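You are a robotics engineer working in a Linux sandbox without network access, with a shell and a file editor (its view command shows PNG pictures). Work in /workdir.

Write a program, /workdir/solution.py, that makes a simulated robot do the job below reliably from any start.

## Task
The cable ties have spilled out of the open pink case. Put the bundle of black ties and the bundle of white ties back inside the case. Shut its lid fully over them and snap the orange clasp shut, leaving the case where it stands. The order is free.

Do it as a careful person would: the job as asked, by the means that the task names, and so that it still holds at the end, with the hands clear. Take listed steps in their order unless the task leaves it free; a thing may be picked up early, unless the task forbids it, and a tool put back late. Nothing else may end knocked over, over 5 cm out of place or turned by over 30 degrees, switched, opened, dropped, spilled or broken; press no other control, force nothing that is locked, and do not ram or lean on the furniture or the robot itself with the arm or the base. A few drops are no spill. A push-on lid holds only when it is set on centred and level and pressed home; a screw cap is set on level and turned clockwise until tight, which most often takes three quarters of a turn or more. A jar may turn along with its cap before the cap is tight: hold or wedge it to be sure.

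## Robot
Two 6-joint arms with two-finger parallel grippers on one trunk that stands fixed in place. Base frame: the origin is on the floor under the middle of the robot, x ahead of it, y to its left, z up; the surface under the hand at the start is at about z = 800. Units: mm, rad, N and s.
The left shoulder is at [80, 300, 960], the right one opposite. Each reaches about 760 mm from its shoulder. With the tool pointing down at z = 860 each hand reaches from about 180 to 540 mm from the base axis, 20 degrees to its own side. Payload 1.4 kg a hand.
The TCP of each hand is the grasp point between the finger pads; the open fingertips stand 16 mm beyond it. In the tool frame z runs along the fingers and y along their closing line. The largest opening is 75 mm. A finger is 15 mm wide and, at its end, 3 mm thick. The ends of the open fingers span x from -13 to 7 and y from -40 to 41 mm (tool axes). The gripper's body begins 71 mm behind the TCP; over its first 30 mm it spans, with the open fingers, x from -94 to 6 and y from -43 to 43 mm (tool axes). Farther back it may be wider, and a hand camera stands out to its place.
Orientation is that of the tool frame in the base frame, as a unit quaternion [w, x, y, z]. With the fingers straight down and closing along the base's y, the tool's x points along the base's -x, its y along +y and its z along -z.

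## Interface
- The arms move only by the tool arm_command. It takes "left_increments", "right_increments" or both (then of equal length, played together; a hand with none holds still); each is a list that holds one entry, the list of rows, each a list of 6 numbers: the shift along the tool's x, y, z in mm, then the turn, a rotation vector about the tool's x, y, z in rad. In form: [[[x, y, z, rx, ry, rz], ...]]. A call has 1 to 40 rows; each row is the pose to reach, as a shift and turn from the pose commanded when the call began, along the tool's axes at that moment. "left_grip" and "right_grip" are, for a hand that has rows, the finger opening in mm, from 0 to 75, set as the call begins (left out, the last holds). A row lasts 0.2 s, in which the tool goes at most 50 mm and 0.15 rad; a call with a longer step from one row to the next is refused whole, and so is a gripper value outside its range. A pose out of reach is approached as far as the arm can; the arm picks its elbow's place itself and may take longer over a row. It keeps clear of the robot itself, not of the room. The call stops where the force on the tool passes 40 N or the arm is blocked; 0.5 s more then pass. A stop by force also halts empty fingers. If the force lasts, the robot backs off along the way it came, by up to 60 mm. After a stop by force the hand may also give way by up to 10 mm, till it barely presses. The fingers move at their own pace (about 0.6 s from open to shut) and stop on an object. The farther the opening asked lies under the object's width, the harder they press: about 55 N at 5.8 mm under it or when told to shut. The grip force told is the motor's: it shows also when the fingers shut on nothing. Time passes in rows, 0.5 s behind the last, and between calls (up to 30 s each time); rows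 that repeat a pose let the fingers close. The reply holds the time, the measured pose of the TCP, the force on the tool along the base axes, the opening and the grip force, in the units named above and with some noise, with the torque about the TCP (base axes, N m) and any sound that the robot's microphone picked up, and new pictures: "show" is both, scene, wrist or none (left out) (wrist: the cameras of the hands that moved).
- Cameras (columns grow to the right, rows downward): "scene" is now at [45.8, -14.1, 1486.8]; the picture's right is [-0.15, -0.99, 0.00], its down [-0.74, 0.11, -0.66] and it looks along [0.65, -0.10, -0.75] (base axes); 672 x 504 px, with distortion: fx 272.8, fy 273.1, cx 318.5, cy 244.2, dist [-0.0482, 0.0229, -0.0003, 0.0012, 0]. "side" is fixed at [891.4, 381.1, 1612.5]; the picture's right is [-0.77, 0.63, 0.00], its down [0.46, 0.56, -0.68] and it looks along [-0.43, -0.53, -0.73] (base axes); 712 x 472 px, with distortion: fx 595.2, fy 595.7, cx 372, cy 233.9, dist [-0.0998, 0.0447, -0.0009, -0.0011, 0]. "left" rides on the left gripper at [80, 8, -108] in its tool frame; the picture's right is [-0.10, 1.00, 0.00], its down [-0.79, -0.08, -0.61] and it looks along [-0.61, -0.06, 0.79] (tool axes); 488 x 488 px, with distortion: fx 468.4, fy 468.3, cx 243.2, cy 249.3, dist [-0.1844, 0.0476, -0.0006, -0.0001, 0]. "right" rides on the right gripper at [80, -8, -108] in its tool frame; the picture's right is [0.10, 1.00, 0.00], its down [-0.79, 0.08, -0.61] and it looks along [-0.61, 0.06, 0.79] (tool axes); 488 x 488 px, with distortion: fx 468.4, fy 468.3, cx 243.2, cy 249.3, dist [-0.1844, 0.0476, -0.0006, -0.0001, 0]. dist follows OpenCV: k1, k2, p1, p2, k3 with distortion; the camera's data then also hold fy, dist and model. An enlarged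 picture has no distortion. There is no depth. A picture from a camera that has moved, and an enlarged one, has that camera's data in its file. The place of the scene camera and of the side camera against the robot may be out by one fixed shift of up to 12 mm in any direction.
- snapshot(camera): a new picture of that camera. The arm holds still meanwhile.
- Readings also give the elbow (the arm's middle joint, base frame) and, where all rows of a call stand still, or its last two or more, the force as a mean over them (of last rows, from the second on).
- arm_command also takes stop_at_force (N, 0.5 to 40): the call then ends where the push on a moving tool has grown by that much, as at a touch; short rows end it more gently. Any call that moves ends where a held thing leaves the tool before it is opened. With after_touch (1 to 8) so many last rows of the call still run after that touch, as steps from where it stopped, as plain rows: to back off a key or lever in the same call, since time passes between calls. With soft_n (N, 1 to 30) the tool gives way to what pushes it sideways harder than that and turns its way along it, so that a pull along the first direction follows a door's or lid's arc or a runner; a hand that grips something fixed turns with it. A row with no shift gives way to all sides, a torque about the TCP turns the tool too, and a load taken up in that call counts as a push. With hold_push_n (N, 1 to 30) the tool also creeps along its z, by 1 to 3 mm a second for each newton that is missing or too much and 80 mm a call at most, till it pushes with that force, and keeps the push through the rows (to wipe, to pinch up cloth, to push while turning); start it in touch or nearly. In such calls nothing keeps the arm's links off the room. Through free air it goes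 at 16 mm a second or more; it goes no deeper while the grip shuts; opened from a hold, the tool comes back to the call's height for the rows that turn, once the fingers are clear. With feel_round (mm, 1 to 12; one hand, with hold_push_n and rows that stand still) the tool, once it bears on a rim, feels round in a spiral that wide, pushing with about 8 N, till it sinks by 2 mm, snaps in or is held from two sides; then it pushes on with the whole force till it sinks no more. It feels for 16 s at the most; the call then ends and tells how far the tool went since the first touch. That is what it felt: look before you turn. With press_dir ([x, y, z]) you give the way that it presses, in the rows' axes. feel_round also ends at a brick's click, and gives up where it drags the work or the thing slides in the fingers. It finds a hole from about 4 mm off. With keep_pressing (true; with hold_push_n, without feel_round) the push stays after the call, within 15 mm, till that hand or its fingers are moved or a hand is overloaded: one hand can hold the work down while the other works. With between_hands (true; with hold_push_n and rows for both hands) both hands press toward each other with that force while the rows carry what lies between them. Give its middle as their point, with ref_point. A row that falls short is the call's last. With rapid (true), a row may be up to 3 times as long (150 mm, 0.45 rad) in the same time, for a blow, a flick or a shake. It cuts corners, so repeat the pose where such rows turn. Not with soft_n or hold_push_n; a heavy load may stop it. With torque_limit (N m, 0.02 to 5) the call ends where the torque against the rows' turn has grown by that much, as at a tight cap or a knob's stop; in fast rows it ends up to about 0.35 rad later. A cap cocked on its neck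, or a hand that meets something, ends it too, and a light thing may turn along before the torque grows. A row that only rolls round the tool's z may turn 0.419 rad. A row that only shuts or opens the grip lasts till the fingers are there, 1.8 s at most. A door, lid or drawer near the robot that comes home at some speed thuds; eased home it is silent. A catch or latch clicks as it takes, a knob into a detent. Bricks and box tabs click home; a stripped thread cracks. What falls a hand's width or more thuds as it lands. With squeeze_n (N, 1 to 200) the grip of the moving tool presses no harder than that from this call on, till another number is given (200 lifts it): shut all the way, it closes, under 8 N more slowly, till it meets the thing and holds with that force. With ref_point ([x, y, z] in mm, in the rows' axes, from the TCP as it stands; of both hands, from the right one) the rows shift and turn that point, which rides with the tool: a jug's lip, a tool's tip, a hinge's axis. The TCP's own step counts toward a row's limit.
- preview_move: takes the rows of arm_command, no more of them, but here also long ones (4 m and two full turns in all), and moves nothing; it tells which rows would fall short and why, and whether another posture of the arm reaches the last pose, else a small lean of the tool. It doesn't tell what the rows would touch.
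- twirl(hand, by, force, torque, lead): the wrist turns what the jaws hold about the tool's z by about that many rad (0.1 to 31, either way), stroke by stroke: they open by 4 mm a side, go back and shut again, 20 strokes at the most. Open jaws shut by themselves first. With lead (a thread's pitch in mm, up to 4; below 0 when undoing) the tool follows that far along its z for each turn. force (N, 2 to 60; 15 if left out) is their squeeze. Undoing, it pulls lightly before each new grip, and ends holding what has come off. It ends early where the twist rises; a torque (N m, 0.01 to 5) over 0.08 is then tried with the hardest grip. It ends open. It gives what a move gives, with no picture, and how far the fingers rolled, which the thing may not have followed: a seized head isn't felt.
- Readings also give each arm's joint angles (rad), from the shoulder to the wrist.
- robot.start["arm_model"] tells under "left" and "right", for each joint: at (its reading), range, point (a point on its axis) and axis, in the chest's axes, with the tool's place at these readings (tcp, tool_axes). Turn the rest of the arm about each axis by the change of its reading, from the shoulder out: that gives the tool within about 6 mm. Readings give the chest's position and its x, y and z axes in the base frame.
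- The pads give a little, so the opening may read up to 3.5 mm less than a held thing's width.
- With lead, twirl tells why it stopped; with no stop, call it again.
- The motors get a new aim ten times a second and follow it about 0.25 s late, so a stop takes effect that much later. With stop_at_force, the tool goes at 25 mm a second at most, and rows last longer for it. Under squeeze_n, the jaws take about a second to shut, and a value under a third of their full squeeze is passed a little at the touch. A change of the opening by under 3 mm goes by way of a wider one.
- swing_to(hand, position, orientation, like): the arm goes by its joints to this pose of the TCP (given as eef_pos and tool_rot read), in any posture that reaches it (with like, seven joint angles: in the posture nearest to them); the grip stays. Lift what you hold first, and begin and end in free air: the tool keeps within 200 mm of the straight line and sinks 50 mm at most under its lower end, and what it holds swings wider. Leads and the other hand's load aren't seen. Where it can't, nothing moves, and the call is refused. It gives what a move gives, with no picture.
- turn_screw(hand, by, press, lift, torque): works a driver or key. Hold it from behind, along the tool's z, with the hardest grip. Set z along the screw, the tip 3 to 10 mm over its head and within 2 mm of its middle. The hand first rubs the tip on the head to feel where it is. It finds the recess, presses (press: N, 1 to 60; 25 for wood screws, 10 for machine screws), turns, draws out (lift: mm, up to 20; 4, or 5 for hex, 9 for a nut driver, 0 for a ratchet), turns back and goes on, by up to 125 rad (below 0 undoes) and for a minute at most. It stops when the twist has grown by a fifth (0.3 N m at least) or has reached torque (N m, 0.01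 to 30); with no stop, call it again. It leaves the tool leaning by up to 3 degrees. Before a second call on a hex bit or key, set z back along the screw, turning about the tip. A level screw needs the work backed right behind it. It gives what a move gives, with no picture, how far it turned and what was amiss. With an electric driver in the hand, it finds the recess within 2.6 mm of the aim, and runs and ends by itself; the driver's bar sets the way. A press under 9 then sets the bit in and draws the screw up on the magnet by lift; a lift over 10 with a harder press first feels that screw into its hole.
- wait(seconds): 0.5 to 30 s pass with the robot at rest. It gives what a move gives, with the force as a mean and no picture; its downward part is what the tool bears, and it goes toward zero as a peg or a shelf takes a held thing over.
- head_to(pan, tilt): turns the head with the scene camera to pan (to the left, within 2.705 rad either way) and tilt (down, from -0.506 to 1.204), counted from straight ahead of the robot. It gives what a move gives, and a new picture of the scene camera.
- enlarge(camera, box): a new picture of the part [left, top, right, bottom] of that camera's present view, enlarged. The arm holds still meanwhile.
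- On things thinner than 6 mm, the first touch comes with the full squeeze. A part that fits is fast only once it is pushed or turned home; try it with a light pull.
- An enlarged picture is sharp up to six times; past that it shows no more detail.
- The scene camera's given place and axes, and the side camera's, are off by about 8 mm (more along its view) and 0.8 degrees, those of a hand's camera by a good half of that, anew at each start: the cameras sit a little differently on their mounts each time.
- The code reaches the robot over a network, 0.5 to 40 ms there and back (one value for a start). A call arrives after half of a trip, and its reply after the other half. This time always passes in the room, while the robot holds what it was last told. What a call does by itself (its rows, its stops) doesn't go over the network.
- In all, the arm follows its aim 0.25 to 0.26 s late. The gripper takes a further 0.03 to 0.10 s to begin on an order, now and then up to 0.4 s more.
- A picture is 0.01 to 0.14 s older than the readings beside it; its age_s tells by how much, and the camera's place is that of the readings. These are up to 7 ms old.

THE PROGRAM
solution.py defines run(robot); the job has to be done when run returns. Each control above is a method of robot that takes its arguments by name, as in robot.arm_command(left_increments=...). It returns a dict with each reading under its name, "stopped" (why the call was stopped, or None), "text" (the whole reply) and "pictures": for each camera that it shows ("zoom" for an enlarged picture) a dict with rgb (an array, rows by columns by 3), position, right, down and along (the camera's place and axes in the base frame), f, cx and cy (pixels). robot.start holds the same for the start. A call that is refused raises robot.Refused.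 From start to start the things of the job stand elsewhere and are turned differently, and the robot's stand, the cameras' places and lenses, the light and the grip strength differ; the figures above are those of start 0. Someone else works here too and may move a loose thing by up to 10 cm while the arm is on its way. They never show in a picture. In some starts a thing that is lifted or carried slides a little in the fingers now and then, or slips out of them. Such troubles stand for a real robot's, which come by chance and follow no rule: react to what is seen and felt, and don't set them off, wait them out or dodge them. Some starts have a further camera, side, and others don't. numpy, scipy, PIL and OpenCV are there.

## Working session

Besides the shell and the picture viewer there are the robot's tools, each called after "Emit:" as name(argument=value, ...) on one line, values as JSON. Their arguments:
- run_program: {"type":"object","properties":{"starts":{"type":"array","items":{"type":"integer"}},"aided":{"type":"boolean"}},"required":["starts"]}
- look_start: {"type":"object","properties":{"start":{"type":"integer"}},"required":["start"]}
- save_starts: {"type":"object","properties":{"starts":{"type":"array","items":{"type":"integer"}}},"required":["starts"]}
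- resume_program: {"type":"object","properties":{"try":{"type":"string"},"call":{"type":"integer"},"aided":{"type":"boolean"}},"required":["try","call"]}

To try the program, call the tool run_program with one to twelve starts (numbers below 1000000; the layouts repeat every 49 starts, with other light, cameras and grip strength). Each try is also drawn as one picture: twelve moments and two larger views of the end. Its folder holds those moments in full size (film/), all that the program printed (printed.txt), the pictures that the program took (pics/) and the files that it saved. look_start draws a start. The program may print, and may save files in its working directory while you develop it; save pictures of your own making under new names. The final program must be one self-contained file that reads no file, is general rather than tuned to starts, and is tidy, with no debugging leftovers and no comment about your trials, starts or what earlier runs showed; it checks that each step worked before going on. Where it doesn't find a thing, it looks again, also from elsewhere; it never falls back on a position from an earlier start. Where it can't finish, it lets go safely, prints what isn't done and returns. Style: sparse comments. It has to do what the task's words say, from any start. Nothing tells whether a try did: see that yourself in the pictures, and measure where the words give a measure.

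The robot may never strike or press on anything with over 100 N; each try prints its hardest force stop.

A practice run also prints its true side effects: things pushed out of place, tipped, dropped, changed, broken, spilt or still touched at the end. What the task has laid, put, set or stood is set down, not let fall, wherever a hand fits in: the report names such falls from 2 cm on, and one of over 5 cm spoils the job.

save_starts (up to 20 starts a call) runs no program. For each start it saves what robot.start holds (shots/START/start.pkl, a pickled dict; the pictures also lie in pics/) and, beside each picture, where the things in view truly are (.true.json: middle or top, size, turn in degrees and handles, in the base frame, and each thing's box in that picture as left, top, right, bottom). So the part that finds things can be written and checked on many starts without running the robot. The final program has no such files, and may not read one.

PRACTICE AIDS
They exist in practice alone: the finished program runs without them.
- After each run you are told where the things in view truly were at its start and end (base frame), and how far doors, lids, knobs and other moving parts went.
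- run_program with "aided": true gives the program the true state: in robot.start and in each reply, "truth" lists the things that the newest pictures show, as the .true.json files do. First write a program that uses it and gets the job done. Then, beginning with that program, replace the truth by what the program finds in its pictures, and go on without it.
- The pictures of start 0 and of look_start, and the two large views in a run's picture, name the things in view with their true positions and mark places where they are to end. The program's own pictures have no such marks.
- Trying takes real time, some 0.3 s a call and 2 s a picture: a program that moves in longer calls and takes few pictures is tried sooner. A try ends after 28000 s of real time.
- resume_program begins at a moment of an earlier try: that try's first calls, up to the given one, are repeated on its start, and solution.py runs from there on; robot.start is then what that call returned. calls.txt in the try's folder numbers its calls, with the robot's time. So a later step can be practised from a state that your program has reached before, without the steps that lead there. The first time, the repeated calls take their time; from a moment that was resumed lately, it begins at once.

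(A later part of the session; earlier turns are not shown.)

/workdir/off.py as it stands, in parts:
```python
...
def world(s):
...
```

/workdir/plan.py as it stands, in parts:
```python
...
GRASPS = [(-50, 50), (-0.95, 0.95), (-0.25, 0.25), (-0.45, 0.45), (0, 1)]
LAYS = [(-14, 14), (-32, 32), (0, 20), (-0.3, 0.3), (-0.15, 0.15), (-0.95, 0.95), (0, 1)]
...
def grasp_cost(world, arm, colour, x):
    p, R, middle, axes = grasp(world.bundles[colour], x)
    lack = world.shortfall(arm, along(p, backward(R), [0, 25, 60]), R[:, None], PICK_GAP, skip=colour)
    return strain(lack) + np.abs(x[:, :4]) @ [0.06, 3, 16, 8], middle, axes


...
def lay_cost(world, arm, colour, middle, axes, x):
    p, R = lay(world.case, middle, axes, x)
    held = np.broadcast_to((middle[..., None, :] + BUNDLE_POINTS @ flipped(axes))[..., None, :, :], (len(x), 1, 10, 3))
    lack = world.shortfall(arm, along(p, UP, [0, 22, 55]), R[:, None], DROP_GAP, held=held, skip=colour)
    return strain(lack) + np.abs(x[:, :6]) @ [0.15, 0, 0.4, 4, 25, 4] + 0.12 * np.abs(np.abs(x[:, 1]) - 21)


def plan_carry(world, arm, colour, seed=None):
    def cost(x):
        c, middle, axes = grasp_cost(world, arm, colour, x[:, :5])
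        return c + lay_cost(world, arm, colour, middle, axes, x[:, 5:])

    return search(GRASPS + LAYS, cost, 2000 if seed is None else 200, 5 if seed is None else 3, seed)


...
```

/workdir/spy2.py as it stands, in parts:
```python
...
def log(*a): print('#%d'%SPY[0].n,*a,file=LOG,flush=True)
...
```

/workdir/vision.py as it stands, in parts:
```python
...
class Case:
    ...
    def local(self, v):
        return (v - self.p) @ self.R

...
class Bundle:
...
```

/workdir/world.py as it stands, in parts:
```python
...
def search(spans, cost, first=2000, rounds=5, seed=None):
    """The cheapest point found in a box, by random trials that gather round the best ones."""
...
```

```bash
cd /workdir; for s in 23 42 1 13; do echo == $s; cut -c1-170 runs/030_start$s/log.txt | grep -v "look for.* 0\.[0-4]\|plan_look"; done
```

```text
== 23
#4 survey black [ 318. -130.  806.] 0.91
#4 survey white [466. -86. 806.] 0.8
#4 plan_carry right [  2.16  -0.59   0.04   0.02   0.28   0.52 -21.55   0.25   0.05  -0.01  -0.35   0.2 ] 4.9
#7 look case 836 1.0 [ 0.2 -0.   0. ] [110.1  69.9] gaze -0.68
#10 look case 1144 1.0 [ 0.4 -0.8  0. ] [109.8  70.2] gaze -0.78
#10 plan_carry right [ 2.28 -0.69  0.02 -0.03  0.25 -8.61 18.49  0.   -0.03 -0.    0.16  0.21] 5.2
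#13 look for black [-1. -5.  0.] 0.88
#20 gripped 24.7 [0.2 0.3 1.3]
#24 look case 636 0.99 [ 0.4 -0.8  0. ] [109.6  71.6] gaze -0.84
#24 lay [ 0.09 18.89  0.   -0.   -0.    0.14  0.2 ] 0.8917133616790918 INHAND [12. 11. -4.] yaw 0 tilt 55
#29 release 24.7 [ 0.1 -0.8  2.9] INHAND [18. -3. -5.] yaw 0 tilt 9
#34 look case 932 1.0 [-1.3 -0.7  0. ] [109.7  70.1] gaze -0.67
#34 inside black [ 4.7 19.1  9. ] -1 0.79 TRUE [ 3. 19. 10.] yaw -1 tilt 0
#34 inside white [-68.3  46.7   9. ] 43 0.12 TRUE [-183.   88.    6.] yaw -67 tilt 0
#34 plan_carry right [ -8.6   -0.57   0.    -0.16   0.33  -3.34 -21.27   0.58   0.08  -0.    -0.32   0.38] 6.0
#37 look for white [-1. -3.  0.] 0.89
#41 gripped 24.8 [-1.9  0.4 -0.1]
#45 look case 308 1.0 [ 0.5 -0.6  0. ] [109.6  69.7] gaze -0.82
#45 lay [ -0.6  -20.46   0.    -0.06  -0.01  -0.07   0.46] 1.4834904535884783 INHAND [  7. -10.  -1.] yaw 0 tilt 52
#49 release 24.8 [-1.4  0.7 -1.4] INHAND [12. -2. -0.] yaw 0 tilt 5
#54 look case 900 1.0 [-0.4  0.2  0. ] [109.7  70.2] gaze -0.68
#54 inside black [ 4.7 19.1  9. ] -1 0.77 TRUE [ 3. 19. 10.] yaw -1 tilt 0
#54 inside white [ -3.9 -18.    9. ] -3 0.86 TRUE [ -5. -18.  10.] yaw -4 tilt 0
#57 survey black [ 546. -172.  806.] 0.21
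#57 survey white [620. 144. 806.] 0.34
#57 plan_lid right [-44.87  23.5    0.83   0.37   0.    -0.  ] 4.9
#61    !! None {'heard': 'thud'}
#66 survey black [ 577. -261.  806.] 0.21
#66 survey white [620. 144. 806.] 0.34
#66 lid 0.038607445835694 case d[ 0. -1.  0.] dyaw 0.0 tilt 0 lid -0.0 clasp 70.0
#66 slide [-44.2  -8.3   0. ] case d[ 0. -1.  0.] dyaw 0.0 tilt 0 lid -0.0 clasp 70.0
#66 plan_shove right [33.86 18.68  0.9   0.01  1.71] 11.9
#75 survey black [ 540. -262.  806.] 0.27
#75 survey white [620. 144. 806.] 0.34
#75 slide [-10.9  -5.8   0. ] case d[-34.  -3.   0.] dyaw 0.0 tilt 0 lid -0.0 clasp 70.0
#75 plan_shove right [16.3  18.88  0.7  -0.15  1.65] 7.1
#85 survey black [ 530. -263.  806.] 0.26
#85 survey white [620. 144. 806.] 0.34
#85 slide [-0.4 -5.3  0. ] case d[-45.  -3.   0.] dyaw -1.0 tilt 0 lid -0.0 clasp 70.0
#85 share 43 right [-47.96   0.29   0.89   0.08  -1.12]
#88 look case 520 1.0 [ 0.3 -0.   0. ] [-0.3 70.2] gaze -0.72
#91 look case 656 1.0 [0.9 1.3 0. ] [-1.6 74.7] gaze -0.81
#91 share 57 right [-40.62   0.21   1.06   0.    -0.69]
#100 look case 404 1.0 [-1.  0.  0.] [-0.9 74.5] gaze -0.77
#100 clasp 4.08 74.52605170705266 case d[-45.  -3.   0.] dyaw -1.0 tilt 0 lid -0.0 clasp 70.0
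#100 hook [10.08  0.68 -0.21  1.75] 50 2.1710299285104813
#110 look case 424 1.0 [-3.5 -2.1  0. ] [-0.6 26.7] gaze -0.89
#110 clasp 5.84 26.737381721875355 case d[-48.  -3.   0.] dyaw -1.0 tilt 0 lid -0.0 clasp 33.9
#113 look case 508 1.0 [-0.2  2.2  0. ] [ 0.1 33.5] gaze -0.78
#113 clasp 5.5 33.497387557347665 case d[-48.  -3.   0.] dyaw -1.0 tilt 0 lid -0.0 clasp 33.9
#113 hook [12.    0.85 -0.   -0.43] 9 1.5176908692015307
#123 look case 296 1.0 [-3.2 -4.5  0. ] [0.2 1. ] gaze -0.75
#123 clasp 1.37 1.0155629592796038 case d[-52.  -3.   0.] dyaw -1.0 tilt 0 lid -0.0 clasp 0.0
#128 survey black [ 522. -262.  806.] 0.28
#128 survey white [620. 144. 806.] 0.34
#128 clasp in survey -0.9462687640037578 case d[-52.  -3.   0.] dyaw -1.0 tilt 0 lid -0.0 clasp 0.0
#128 slide [51.2  2.7  0. ] case d[-52.  -3.   0.] dyaw -1.0 tilt 0 lid -0.0 clasp 0.0
#128 plan_shove right [23.77 20.    0.19 -0.08 -1.27] 0.6
#136 survey black [ 566. -262.  806.] 0.21
#136 survey white [620. 144. 806.] 0.34
#136 slide [9.4 1.8 0. ] case d[-10.  -2.   0.] dyaw -1.0 tilt 0 lid -0.0 clasp 0.0
== 42
#4 survey black [376.  61. 806.] 0.9
#4 survey white [727.  60. 806.] 0.85
#4 plan_carry right [18.49 -0.6  -0.01 -0.01  0.22 -0.53 18.84  2.58  0.05  0.02 -0.65  0.86] 7.7
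#7 look case 972 1.0 [ 0.1 -0.   0. ] [109.6  69.9] gaze -0.77
#10 look case 1124 0.99 [-0.6 -0.6  0. ] [109.8  70.3] gaze -0.79
#10 plan_carry right [13.26 -0.58 -0.08  0.09  0.1  -1.44 23.24  0.    0.01 -0.08 -0.59  1.  ] 9.4
#13 look for black [-1. -8.  0.] 0.87
#18 gripped 25.0 [ 0.   0.2 -0.9]
#22 look case 296 1.0 [ 0.9 -6.8  0. ] [110.3  70.3] gaze -0.65
#22 lay [-1.44 25.71  0.   -0.07  0.   -0.64  1.  ] 3.702113627546151 INHAND [15.  0.  8.] yaw 0 tilt 66
#26 release 25.0 [-0.5 -0.7 -0.4] INHAND [17.  3. -0.] yaw 0 tilt 36
#31 look case 852 0.95 [0.2 1.4 0. ] [109.8  73. ] gaze -0.87
#31 inside black [-3.9 29.9  9. ] -4 0.86 TRUE [-4. 31. 10.] yaw -4 tilt 0
#31 inside white [ 89.9 -50.9   9. ] 37 0.06 TRUE [-196.  -20.    6.] yaw 1 tilt 0
#31 plan_carry right [  7.92  -0.84  -0.24  -0.41   1.     3.18 -32.    11.57  -0.29   0.03  -0.76   0.55] 612.4
#31 plan_drag left [ -0.3   -0.03 190.     0.94   0.01  -1.57] 15.1
#35 look case 820 1.0 [-0.1  0.   0. ] [110.2  69.8] gaze -0.68
#38 look case 1040 1.0 [0.1 0.7 0. ] [110.5  71.2] gaze -0.83
#38 plan_drag left [ -0.97  -0.   190.     0.82   0.02  -1.73] 14.7
#41 look for white [ 0. -4.  0.] 0.83
#51 survey black [765. -71. 806.] 0.31
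#51 survey white [544.  26. 806.] 0.83
#51 plan_carry right [ 1.7  -0.56 -0.19 -0.01  0.46 -5.66 17.8   3.44 -0.04  0.   -0.47  0.51] 10.5
#54 look for white [ 0. -6.  0.] 0.83
#60 gripped 24.6 [2.1 2.2 2.1]
#64 look case 664 1.0 [ 1.5 -8.7  0. ] [109.9  66.6] gaze -0.84
#64 lay [-0.18 16.64  0.82 -0.12  0.   -0.47  0.68] 5.061440290697444 INHAND [12. -5.  4.] yaw 2 tilt 63
#69 release 24.6 [ 3.  -0.7  5.8] INHAND [15.  3.  0.] yaw 1 tilt 28
#74 look case 784 1.0 [-0.7  2.8  0. ] [110.8  71.1] gaze -0.86
#74 inside black [ 94.6 -43.3   9. ] 51 0.1 TRUE [-5. 33. 10.] yaw -5 tilt 0
#74 inside white [-2.8 33.3  9. ] -3 0.81 TRUE [-0. 24. 22.] yaw -5 tilt 0
#77 survey black [ 638. -153.  806.] 0.13
#77 survey white [685. 267. 806.] 0.37
#79 survey black [ 638. -153.  806.] 0.14
#79 survey white [685. 267. 806.] 0.37
#82 look case 908 1.0 [-0.1  0.8  0. ] [109.5  68.1] gaze -0.79
#82 inside black [ 54.9 -59.    9. ] 22 0.14 TRUE [-5. 33. 10.] yaw -5 tilt 0
#82 inside white [-0.2 35.9  9. ] -5 0.77 TRUE [-0. 24. 22.] yaw -5 tilt 0
== 1
#4 survey black [371. 194. 806.] 0.9
#4 survey white [588. 161. 806.] 0.36
#4 plan_carry right [-7.72 -0.75 -0.   -0.12  0.21 -9.42 14.26  0.35  0.1   0.    0.22  0.14] 7.4
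#7 look case 768 1.0 [-0.  0.  0.] [108.7  71.4] gaze -0.85
#10 look case 916 1.0 [0.5 0.  0. ] [109.8  71.7] gaze -0.77
#10 plan_carry right [-7.72 -0.75 -0.   -0.12  0.21 -9.42 14.26  0.35  0.1   0.    0.22  0.14] 7.4
#13 look for black [-2.  5.  0.] 0.93
#19 gripped 0.0 [1.9 2.6 2.5]
#23 survey black [340. 122. 806.] 0.91
#23 survey white [588. 161. 806.] 0.36
#23 plan_carry right [ 0.13 -0.66  0.03 -0.04  0.1  -6.64 14.02  0.   -0.09 -0.    0.29  0.01] 6.3
#26 look for black [-2.  5.  0.] 0.92
#31 gripped 25.1 [-0.3  0.9  1.2]
#35 look case 576 1.0 [ 1.4 -0.8  0. ] [110.3  70.1] gaze -0.79
#35 lay [-0.6  21.29  0.    0.01  0.01  0.29  0.26] 1.4452071021567845 INHAND [-2.  3. -1.] yaw -1 tilt 71
#41 release 25.1 [0.6 0.3 0. ] INHAND [4. 2. 1.] yaw 0 tilt 17
#46 look case 548 1.0 [-2.2  0.3  0. ] [116.7  72.2] gaze -0.8
#46 inside black [ 0.2 22.8  9. ] -2 0.8 TRUE [ 1. 22. 10.] yaw -1 tilt 0
#46 inside white [-89.9  29.9   9. ] -78 0.1 TRUE [-51. 112.   6.] yaw 31 tilt 0
#49 survey black [513.  82. 806.] 0.3
#49 survey white [588. 161. 806.] 0.36
#52 look case 704 1.0 [-1.8 -0.1  0. ] [109.1  71.8] gaze -0.82
#52 inside black [-1.1 23.2  9. ] -2 0.83 TRUE [ 1. 22. 10.] yaw -1 tilt 0
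#52 inside white [-96.4 -38.1   9. ] -51 0.15 TRUE [-51. 112.   6.] yaw 31 tilt 0
#56 look case 676 1.0 [-0.1 -0.   0. ] [110.   70.1] gaze -0.64
#59 look case 620 1.0 [0.9 0.6 0. ] [109.7  69.2] gaze -0.86
#62 look for white [-63. -11.   0.] 0.86
#62 plan_carry right [-41.66  -0.9   -0.05   0.07   0.36   7.14  19.29   3.3    0.04   0.01   0.3    0.46] 30.9
#62 plan_drag left [22.53  0.61 42.39  0.66 -0.54 -1.12] 27.4
#65 look for white [-1. -2.  0.] 0.69
#72 survey black [513.  83. 806.] 0.3
#72 survey white [682. 325. 806.] 0.37
#74 survey black [513.  82. 806.] 0.3
#74 survey white [682. 325. 806.] 0.37
#77 look case 648 1.0 [-0.8 -0.7  0. ] [109.4  71. ] gaze -0.83
#77 inside black [ 0.2 22.8  9. ] -2 0.83 TRUE [ 1. 22. 10.] yaw -1 tilt 0
#77 inside white [-97.8 -35.6   9. ] -51 0.15 TRUE [-38.  74.   6.] yaw 6 tilt 0
#81 look for white [-74. -47.   0.] 0.55
== 13
#4 survey black [409.  91. 806.] 0.86
#4 survey white [710.  84. 806.] 0.74
#4 plan_carry right [ 1.05 -0.45  0.03  0.01  0.47  7.55 14.91  0.   -0.07 -0.03 -0.01  0.21] 4.9
#7 look case 640 0.98 [-0.1 -0.   0. ] [108.7  72. ] gaze -0.83
#10 look case 832 1.0 [-0.2  1.   0. ] [108.8  68.5] gaze -0.81
#10 plan_carry right [ 13.67  -0.48   0.    -0.02   0.12   6.51 -13.     0.06  -0.27   0.    -0.08   0.12] 5.8
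#13 look for black [-5.  5.  0.] 0.87
#18 gripped 25.2 [ 0.8 -0.4 -0.3]
#22 look case 604 0.99 [ 1.2 -4.9  0. ] [110.9  72.9] gaze -0.82
#22 lay [ 1.52 14.84  0.   -0.06  0.    0.01  0.16] 1.2174746004442083 INHAND [ 3. -6. -4.] yaw 0 tilt 40
#28 release 24.9 [1.  0.3 0.9] INHAND [ 5. -5.  0.] yaw 0 tilt 0
#33 look case 624 1.0 [-1.8  2.9  0. ] [109.4  70.3] gaze -0.77
#33 inside black [-1.  12.2  9. ] -5 0.78 TRUE [-0. 11. 10.] yaw -5 tilt 0
#33 inside white [-67.9 -33.9   9. ] -41 0.09 TRUE [273.  54.   6.] yaw 23 tilt 0
#33 plan_carry right [-49.84  -0.95  -0.16  -0.45   0.    -2.59  27.41   8.7   -0.3    0.15   0.32   0.31] 85.4
#33 plan_drag left [ -0.61   0.03 190.     0.8    0.04  -1.71] 13.6
#37 look case 676 0.99 [0. 0. 0.] [109.8  70.3] gaze -0.84
#40 look case 948 1.0 [0.6 0.3 0. ] [110.1  70.3] gaze -0.86
#40 plan_drag left [ -0.53   0.   190.     0.85   0.02  -1.36] 13.7
#43 look for white [ -6. -12.   0.] 0.71
#52 survey black [ 624. -332.  806.] 0.18
#52 survey white [540.  59. 806.] 0.8
#52 plan_carry right [ 1.21 -0.6  -0.01 -0.04  0.49  2.94 16.45  3.48 -0.04 -0.   -0.02  0.13] 7.7
#55 look for white [0. 2. 0.] 0.64
#62 gripped 24.7 [-0.6  1.3 -0. ]
#66 look case 520 1.0 [ 1.5 -3.9  0. ] [108.4  71.4] gaze -0.92
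#66 lay [-0.35 20.93  2.48 -0.06 -0.01 -0.04  0.02] 4.528902196695238 INHAND [ 0. -7. -2.] yaw 0 tilt 53
#70 release 24.6 [ 0.3 -0.3  3.6] INHAND [ 5. -5.  3.] yaw 0 tilt 3
#75 look case 736 0.99 [1.4 3.  0. ] [110.3  70.8] gaze -0.79
#75 inside black [ -6.1 -57.    9. ] -20 0.09 TRUE [-1. 14. 10.] yaw -6 tilt 0
#75 inside white [ 7.6 20.6  9. ] -5 0.6 TRUE [-3. 20. 22.] yaw -4 tilt 0
#78 survey black [ 624. -332.  806.] 0.19
#78 survey white [714. 274. 806.] 0.38
#80 survey black [ 624. -332.  806.] 0.18
#80 survey white [714. 275. 806.] 0.38
#83 look case 884 1.0 [ 0.5 -0.4  0. ] [109.7  71.5] gaze -0.81
#83 inside black [-73.1  60.3   9. ] 43 0.11 TRUE [-1. 14. 10.] yaw -6 tilt 0
#83 inside white [ 5.3 18.7  9. ] -4 0.8 TRUE [-3. 20. 22.] yaw -4 tilt 0
```

```bash
cd /workdir; cat > t46.py <<'EOF'
from off import *
for s in eval(sys.argv[1]):
    w,arms=world(s); out='%2d'%s
    for colour in('black','white'):
        if colour not in w.bundles: continue
        res=[(*plan_carry(w,a,colour),a) for a in arms]; x,c,a=min(res,key=lambda r:r[1])
        out+=' | %s %s %4.0f/%4.0f'%(colour[0],a.side[0],res[0][1],res[1][1])
        g,m,ax=grasp_cost(w,a,colour,x[None,:5])
        if c>16:
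            gs=[search(GRASPS,lambda x:grasp_cost(w,a,colour,x)[0])[1] for a in arms]
            out+=' g %3.0f only %3.0f/%3.0f x %s loc %s'%(g[0],*gs,x[:4],w.case.local(w.bundles[colour].p)[:2].round())
        if colour=='black':
            y=x[5:]; w.bundles.pop(colour); w.packed[colour]=Bundle([y[0],y[1],10],y[3])
        out+=' y %3.0f'%x[6]
    print(out,flush=True)
EOF
(OMP_NUM_THREADS=1 python3 t46.py "ALL[::2]" > v/o1.txt & OMP_NUM_THREADS=1 python3 t46.py "ALL[1::2]" > v/o2.txt; wait); sort -n v/o1.txt v/o2.txt
```

```text
 0 | b r    4/  21 y  20 | w r    9/  22 y  21
 1 | b l    9/   5 y -22 | w l   29/  29 g  18 only  26/ 15 x [-48.38  -0.91  -0.06  -0.22] loc [-51. 112.] y  25
 2 | b r    4/  15 y -17 | w r    6/  15 y  23
 3 | b l   10/   4 y -14 | w l   19/  11 y  17
 4 | b r    4/   6 y -21 | w l   23/   7 y  21
 5 | b r    6/  13 y  20 | w l   25/  16 g   4 only   8/  3 x [19.43  0.78 -0.02  0.02] loc [-261.  -10.] y  21
 6 | b r    3/   7 y -16 | w l   18/  10 y  -3
 7 | b l    4/   3 y  17 | w l  466/  11 y  20
 8 | b l    4/   3 y  20 | w l    7/   6 y  -9
 9 | b r    7/  10 y  -4 | w l   15/  12 y  25
10 | b r    8/  22 y  19 | w r    7/  22 y -22
11 | b r    4/   4 y -13 | w l   14/   9 y  21
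12 | b r    3/   7 y  15 | w r    8/  11 y -24
13 | b r    6/  57 y  13 | w r  512/ 658 g 473 only 455/578 x [-50.    -0.95  -0.25  -0.32] loc [273.  54.] y  31
14 | b r    4/   5 y -21 | w r    5/   7 y  21
15 | b r    5/   7 y  12 | w l   13/  10 y  -1
16 | b r    7/   8 y -16 | w l  509/   8 y  22
17 | b r   10/  12 y  19 | w l   24/  11 y -20
19 | b r    8/  44 y -22 | w r   88/  99 g  77 only  14/ 10 x [-21.52   0.95  -0.2    0.29] loc [150.  16.] y  18
20 | b r   24/  47 g   7 only   0/  0 x [37.24 -0.56  0.16  0.08] loc [276. 318.] y -24 | w l   51/  51 g   8 only   5/  3 x [-49.07  -0.49   0.13  -0.11] loc [172. 108.] y  28
21 | b l    5/   2 y  21 | w l   20/   6 y -21
22 | b r    4/   5 y -18 | w r   20/ 242 g  10 only  10/220 x [50.    0.85  0.23 -0.07] loc [-248.  -51.] y  24
23 | b r    5/  39 y  20 | w r    7/  52 y   9
24 | b l    4/   4 y -19 | w l   36/  11 y  13
25 | b r    5/  14 y  16 | w r  102/ 695 g  96 only  65/516 x [50.    0.95 -0.25 -0.42] loc [ 67. 198.] y  22
26 | b r    4/   5 y -18 | w l   64/  12 y  13
27 | b r    2/   5 y  15 | w l   13/  12 y  -9
28 | b r    2/   5 y  14 | w l   13/  11 y  21
29 | b l    8/   4 y  18 | w l 1237/   8 y  -5
30 | b r    2/   7 y -18 | w r    5/  10 y  21
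31 | b r    8/   9 y  19 | w l   13/   8 y -23
32 | b r    3/  10 y  16 | w r   15/ 551 y -18
33 | b r    4/  19 y  20 | w r   24/  35 g  13 only  11/ 11 x [19.06 -0.91 -0.22 -0.45] loc [-76. 134.] y  21
34 | b r    3/   3 y  17 | w r   12/  16 y -21
35 | b r    2/   5 y  21 | w l   12/   9 y  -3
36 | b r    8/   9 y   7 | w l 1022/  12 y  21
37 | b r    7/  31 y -20 | w r   15/  25 y -12
38 | b l    5/   4 y -21 | w l  568/ 496 g 491 only 554/456 x [15.61 -0.95 -0.25 -0.45] loc [  72. -239.] y  22
39 | b r    7/  28 y -19 | w r    8/  30 y  18
40 | b r    5/  59 y  11 | w r   80/ 110 g  71 only  53/  9 x [-29.1    0.78   0.1   -0.45] loc [106. 145.] y  14
41 | b r    4/  14 y -18 | w r   16/ 143 y  20
42 | b r    9/  20 y  18 | w r  539/ 639 g 508 only 467/583 x [50.    0.67  0.25 -0.31] loc [-195.  -20.] y -12
43 | b r    4/  23 y -18 | w l  737/ 525 g 490 only 725/452 x [-50.    -0.86   0.19   0.05] loc [151. 134.] y  -9
44 | b r    5/  19 y -18 | w r   21/ 119 g  13 only  12/ 17 x [-22.6    0.81   0.18  -0.45] loc [-17. 181.] y  16
45 | b r    6/  13 y  10 | w r    8/  13 y -21
46 | b r    3/   6 y -17 | w r    5/   9 y  23
47 | b l    5/   3 y -18 | w r    8/  24 y  23
48 | b l    3/   3 y  20 | w l  115/  19 g  13 only  83/ 13 x [ 0.91 -0.91 -0.25 -0.45] loc [-187. -122.] y  24
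67 | b r    3/   8 y  18 | w r    6/  11 y -21
```

```bash
cd /workdir; cat > t47.py <<'EOF'
from off import *
import plan,world as W
def search2(spans, cost, first=2000, rounds=5, seed=None, n=400, shrink=0.65, keep=32):
    rng = np.random.default_rng(0)
    low, high = np.array(spans, float).T
    x = rng.uniform(low, high, (first, len(low)))
    c = cost(x)
    for k in range(rounds):
        best = np.argsort(c)[:max(4, int(keep*shrink**(1.6*k)))]
        step = rng.normal(size=(n, len(low))) * (rng.random((n, len(low))) < 0.5) * (high - low) * 0.15 * shrink ** k
        trial = np.clip(x[rng.choice(best, n)] + step, low, high)
        x, c = np.r_[x[best], trial], np.r_[c[best], cost(trial)]
    return x[c.argmin()], c.min()
for s in eval(sys.argv[1]):
    w,arms=world(s); w.bundles.pop('black'); colour='white'; out='%2d'%s
    for name,G,gap,kw in(('now',GRASPS,52,{}),('long',GRASPS,52,dict(first=4000,rounds=14,shrink=0.85,keep=64)),('wide',[(-58,58),(-1.1,1.1),(-.35,.35),(-.45,.45),(0,1)],46,dict(first=4000,rounds=14,shrink=0.85,keep=64))):
        plan.PICK_GAP=gap; t=time.time(); res=[]
        for a in arms:
            def cost(x):
                c, middle, axes = grasp_cost(w, a, colour, x[:, :5])
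                return c + lay_cost(w, a, colour, middle, axes, x[:, 5:])
            res.append((*search2(G+LAYS,cost,**kw),a))
        x,c,a=min(res,key=lambda r:r[1]); g=grasp_cost(w,a,colour,x[None,:5])[0]
        out+=' | %s %3.0f/%3.0f g%3.0f %.0fs'%(name,res[0][1],res[1][1],g[0],time.time()-t)
    print(out,x,flush=True)
EOF
(OMP_NUM_THREADS=1 python3 t47.py "[1,19,20,22,25,5]" > v/o1.txt & OMP_NUM_THREADS=1 python3 t47.py "[33,40,44,48,41,32]" > v/o2.txt; wait); sort -n v/o1.txt v/o2.txt
```

```text
 1 | now  29/ 31 g 26 4s | long  29/ 18 g 15 9s | wide  22/ 15 g 13 10s [-56.53  -0.89  -0.    -0.43   0.22   1.55  17.58   0.     0.01   0.07   0.03   0.45]
 5 | now  25/ 16 g  4 3s | long  22/ 12 g  4 8s | wide  20/ 14 g  5 8s [52.4   0.66 -0.    0.01  0.58  2.84 20.67  2.79  0.25 -0.05 -0.77  0.98]
19 | now  88/ 99 g 77 3s | long  78/ 65 g 14 9s | wide  67/ 68 g 15 10s [44.9   0.86  0.35  0.11  0.93 14.   24.16  0.   -0.3  -0.15  0.9   0.77]
20 | now  51/ 51 g  8 3s | long  20/ 46 g  8 8s | wide  23/ 43 g 11 9s [-20.56   0.66   0.32  -0.29   0.97   4.03 -19.15  12.16  -0.26   0.05   0.19   0.67]
22 | now  18/242 g 11 3s | long  12/231 g  9 8s | wide  12/ 58 g  8 9s [ 58.     0.84   0.    -0.29   0.83   1.71 -17.34   0.    -0.    -0.12   0.     0.13]
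25 | now 100/695 g 96 2s | long  67/557 g 65 7s | wide  72/117 g 65 7s [-4.52  0.95  0.26 -0.4   0.57  9.02 19.83  6.73 -0.1  -0.02 -0.37  0.73]
32 | now  14/551 g 10 2s | long  14/552 g 11 6s | wide  10/457 g  9 6s [ -0.49  -0.9   -0.33  -0.17   0.19   0.24 -21.33   0.    -0.    -0.    -0.02   0.46]
33 | now  24/ 35 g 13 3s | long  12/ 26 g 11 9s | wide  11/ 21 g 11 9s [  2.38  -0.74  -0.35  -0.37   0.17   0.19 -20.66   0.     0.03  -0.     0.     0.41]
40 | now  80/110 g 71 2s | long  57/ 63 g 53 8s | wide  25/ 56 g 17 9s [-58.     0.69   0.35  -0.45   0.75   5.68  18.25  12.26  -0.14   0.    -0.22   0.57]
41 | now  16/143 g 10 3s | long  12/ 69 g 10 9s | wide   9/ 21 g  7 8s [-58.    -0.73  -0.    -0.03   0.04   2.53  20.53   0.16   0.15   0.04  -0.     0.31]
44 | now  21/119 g 13 3s | long  15/121 g 13 9s | wide  17/ 33 g 13 8s [-20.27   0.83   0.21  -0.45   0.55   3.23  20.71   4.37   0.    -0.01  -0.34   0.81]
48 | now 107/ 18 g 13 3s | long  87/ 18 g 13 8s | wide  33/ 11 g 11 9s [-8.08 -0.84 -0.29 -0.44  0.22  0.34 21.09  0.    0.01 -0.    0.01  0.76]
```

```bash
cd /workdir; python3 - <<'EOF'
import pickle,numpy as np
L=pickle.load(open('runs/030_start1/log.pkl','rb'))
for i in range(4,24):
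    n,kw,o=L[i]
    t=[t for t in o.get('truth',[]) if t['name'].startswith('black cable')]
    print(i,n,o.get('time_s'),o.get('right_eef_pos'),o.get('right_finger_gap'),t and (t[0]['centre'],t[0]['yaw']))
EOF
```

```text
4 enlarge None None None ([377.0, 193.0, 806.0], -59.0)
5 arm_command 17.1 [510.2, -51.5, 987.1] 75.1 ([377.0, 193.0, 806.0], -59.0)
6 wait 18.6 [510.0, -51.0, 987.2] 75.1 ([377.0, 193.0, 806.0], -59.0)
7 snapshot None None None ([377.0, 193.0, 806.0], -59.0)
8 arm_command 26.2 [480.9, -0.8, 987.8] 75.1 ([377.0, 193.0, 806.0], -59.0)
9 wait 27.7 [480.8, -0.9, 987.4] 75.1 ([377.0, 193.0, 806.0], -59.0)
10 snapshot None None None ([377.0, 193.0, 806.0], -59.0)
11 arm_command 37.2 [369.8, 125.6, 905.6] 75.1 ([377.0, 193.0, 806.0], -59.0)
12 wait 38.7 [369.7, 125.7, 905.5] 75.1 ([377.0, 193.0, 806.0], -59.0)
13 snapshot None None None ([377.0, 193.0, 806.0], -59.0)
14 arm_command 41.9 [384.2, 177.4, 878.9] 51.8 ([346.0, 121.0, 806.0], -68.0)
15 arm_command 43.6 [377.4, 195.2, 838.2] 51.8 ([346.0, 121.0, 806.0], -68.0)
16 arm_command 44.4 [376.9, 196.8, 837.6] 51.8 ([346.0, 121.0, 806.0], -68.0)
17 arm_command 45.7 [374.9, 200.3, 828.9] 51.8 ([346.0, 121.0, 806.0], -68.0)
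18 arm_command 46.5 [376.9, 202.6, 830.0] 51.8 ([346.0, 121.0, 806.0], -68.0)
19 arm_command 47.8 [377.5, 203.8, 828.5] 0.0 ([346.0, 121.0, 806.0], -68.0)
20 arm_command 49.2 [385.3, 181.7, 879.0] 0.0 ([346.0, 121.0, 806.0], -68.0)
21 arm_command 55.5 [256.8, -435.6, 1078.2] 0.0 ([346.0, 121.0, 806.0], -68.0)
22 head_to 56.6 [256.8, -435.7, 1078.1] 0.0 ([346.0, 121.0, 806.0], -68.0)
23 enlarge None None None ([346.0, 121.0, 806.0], -68.0)
```

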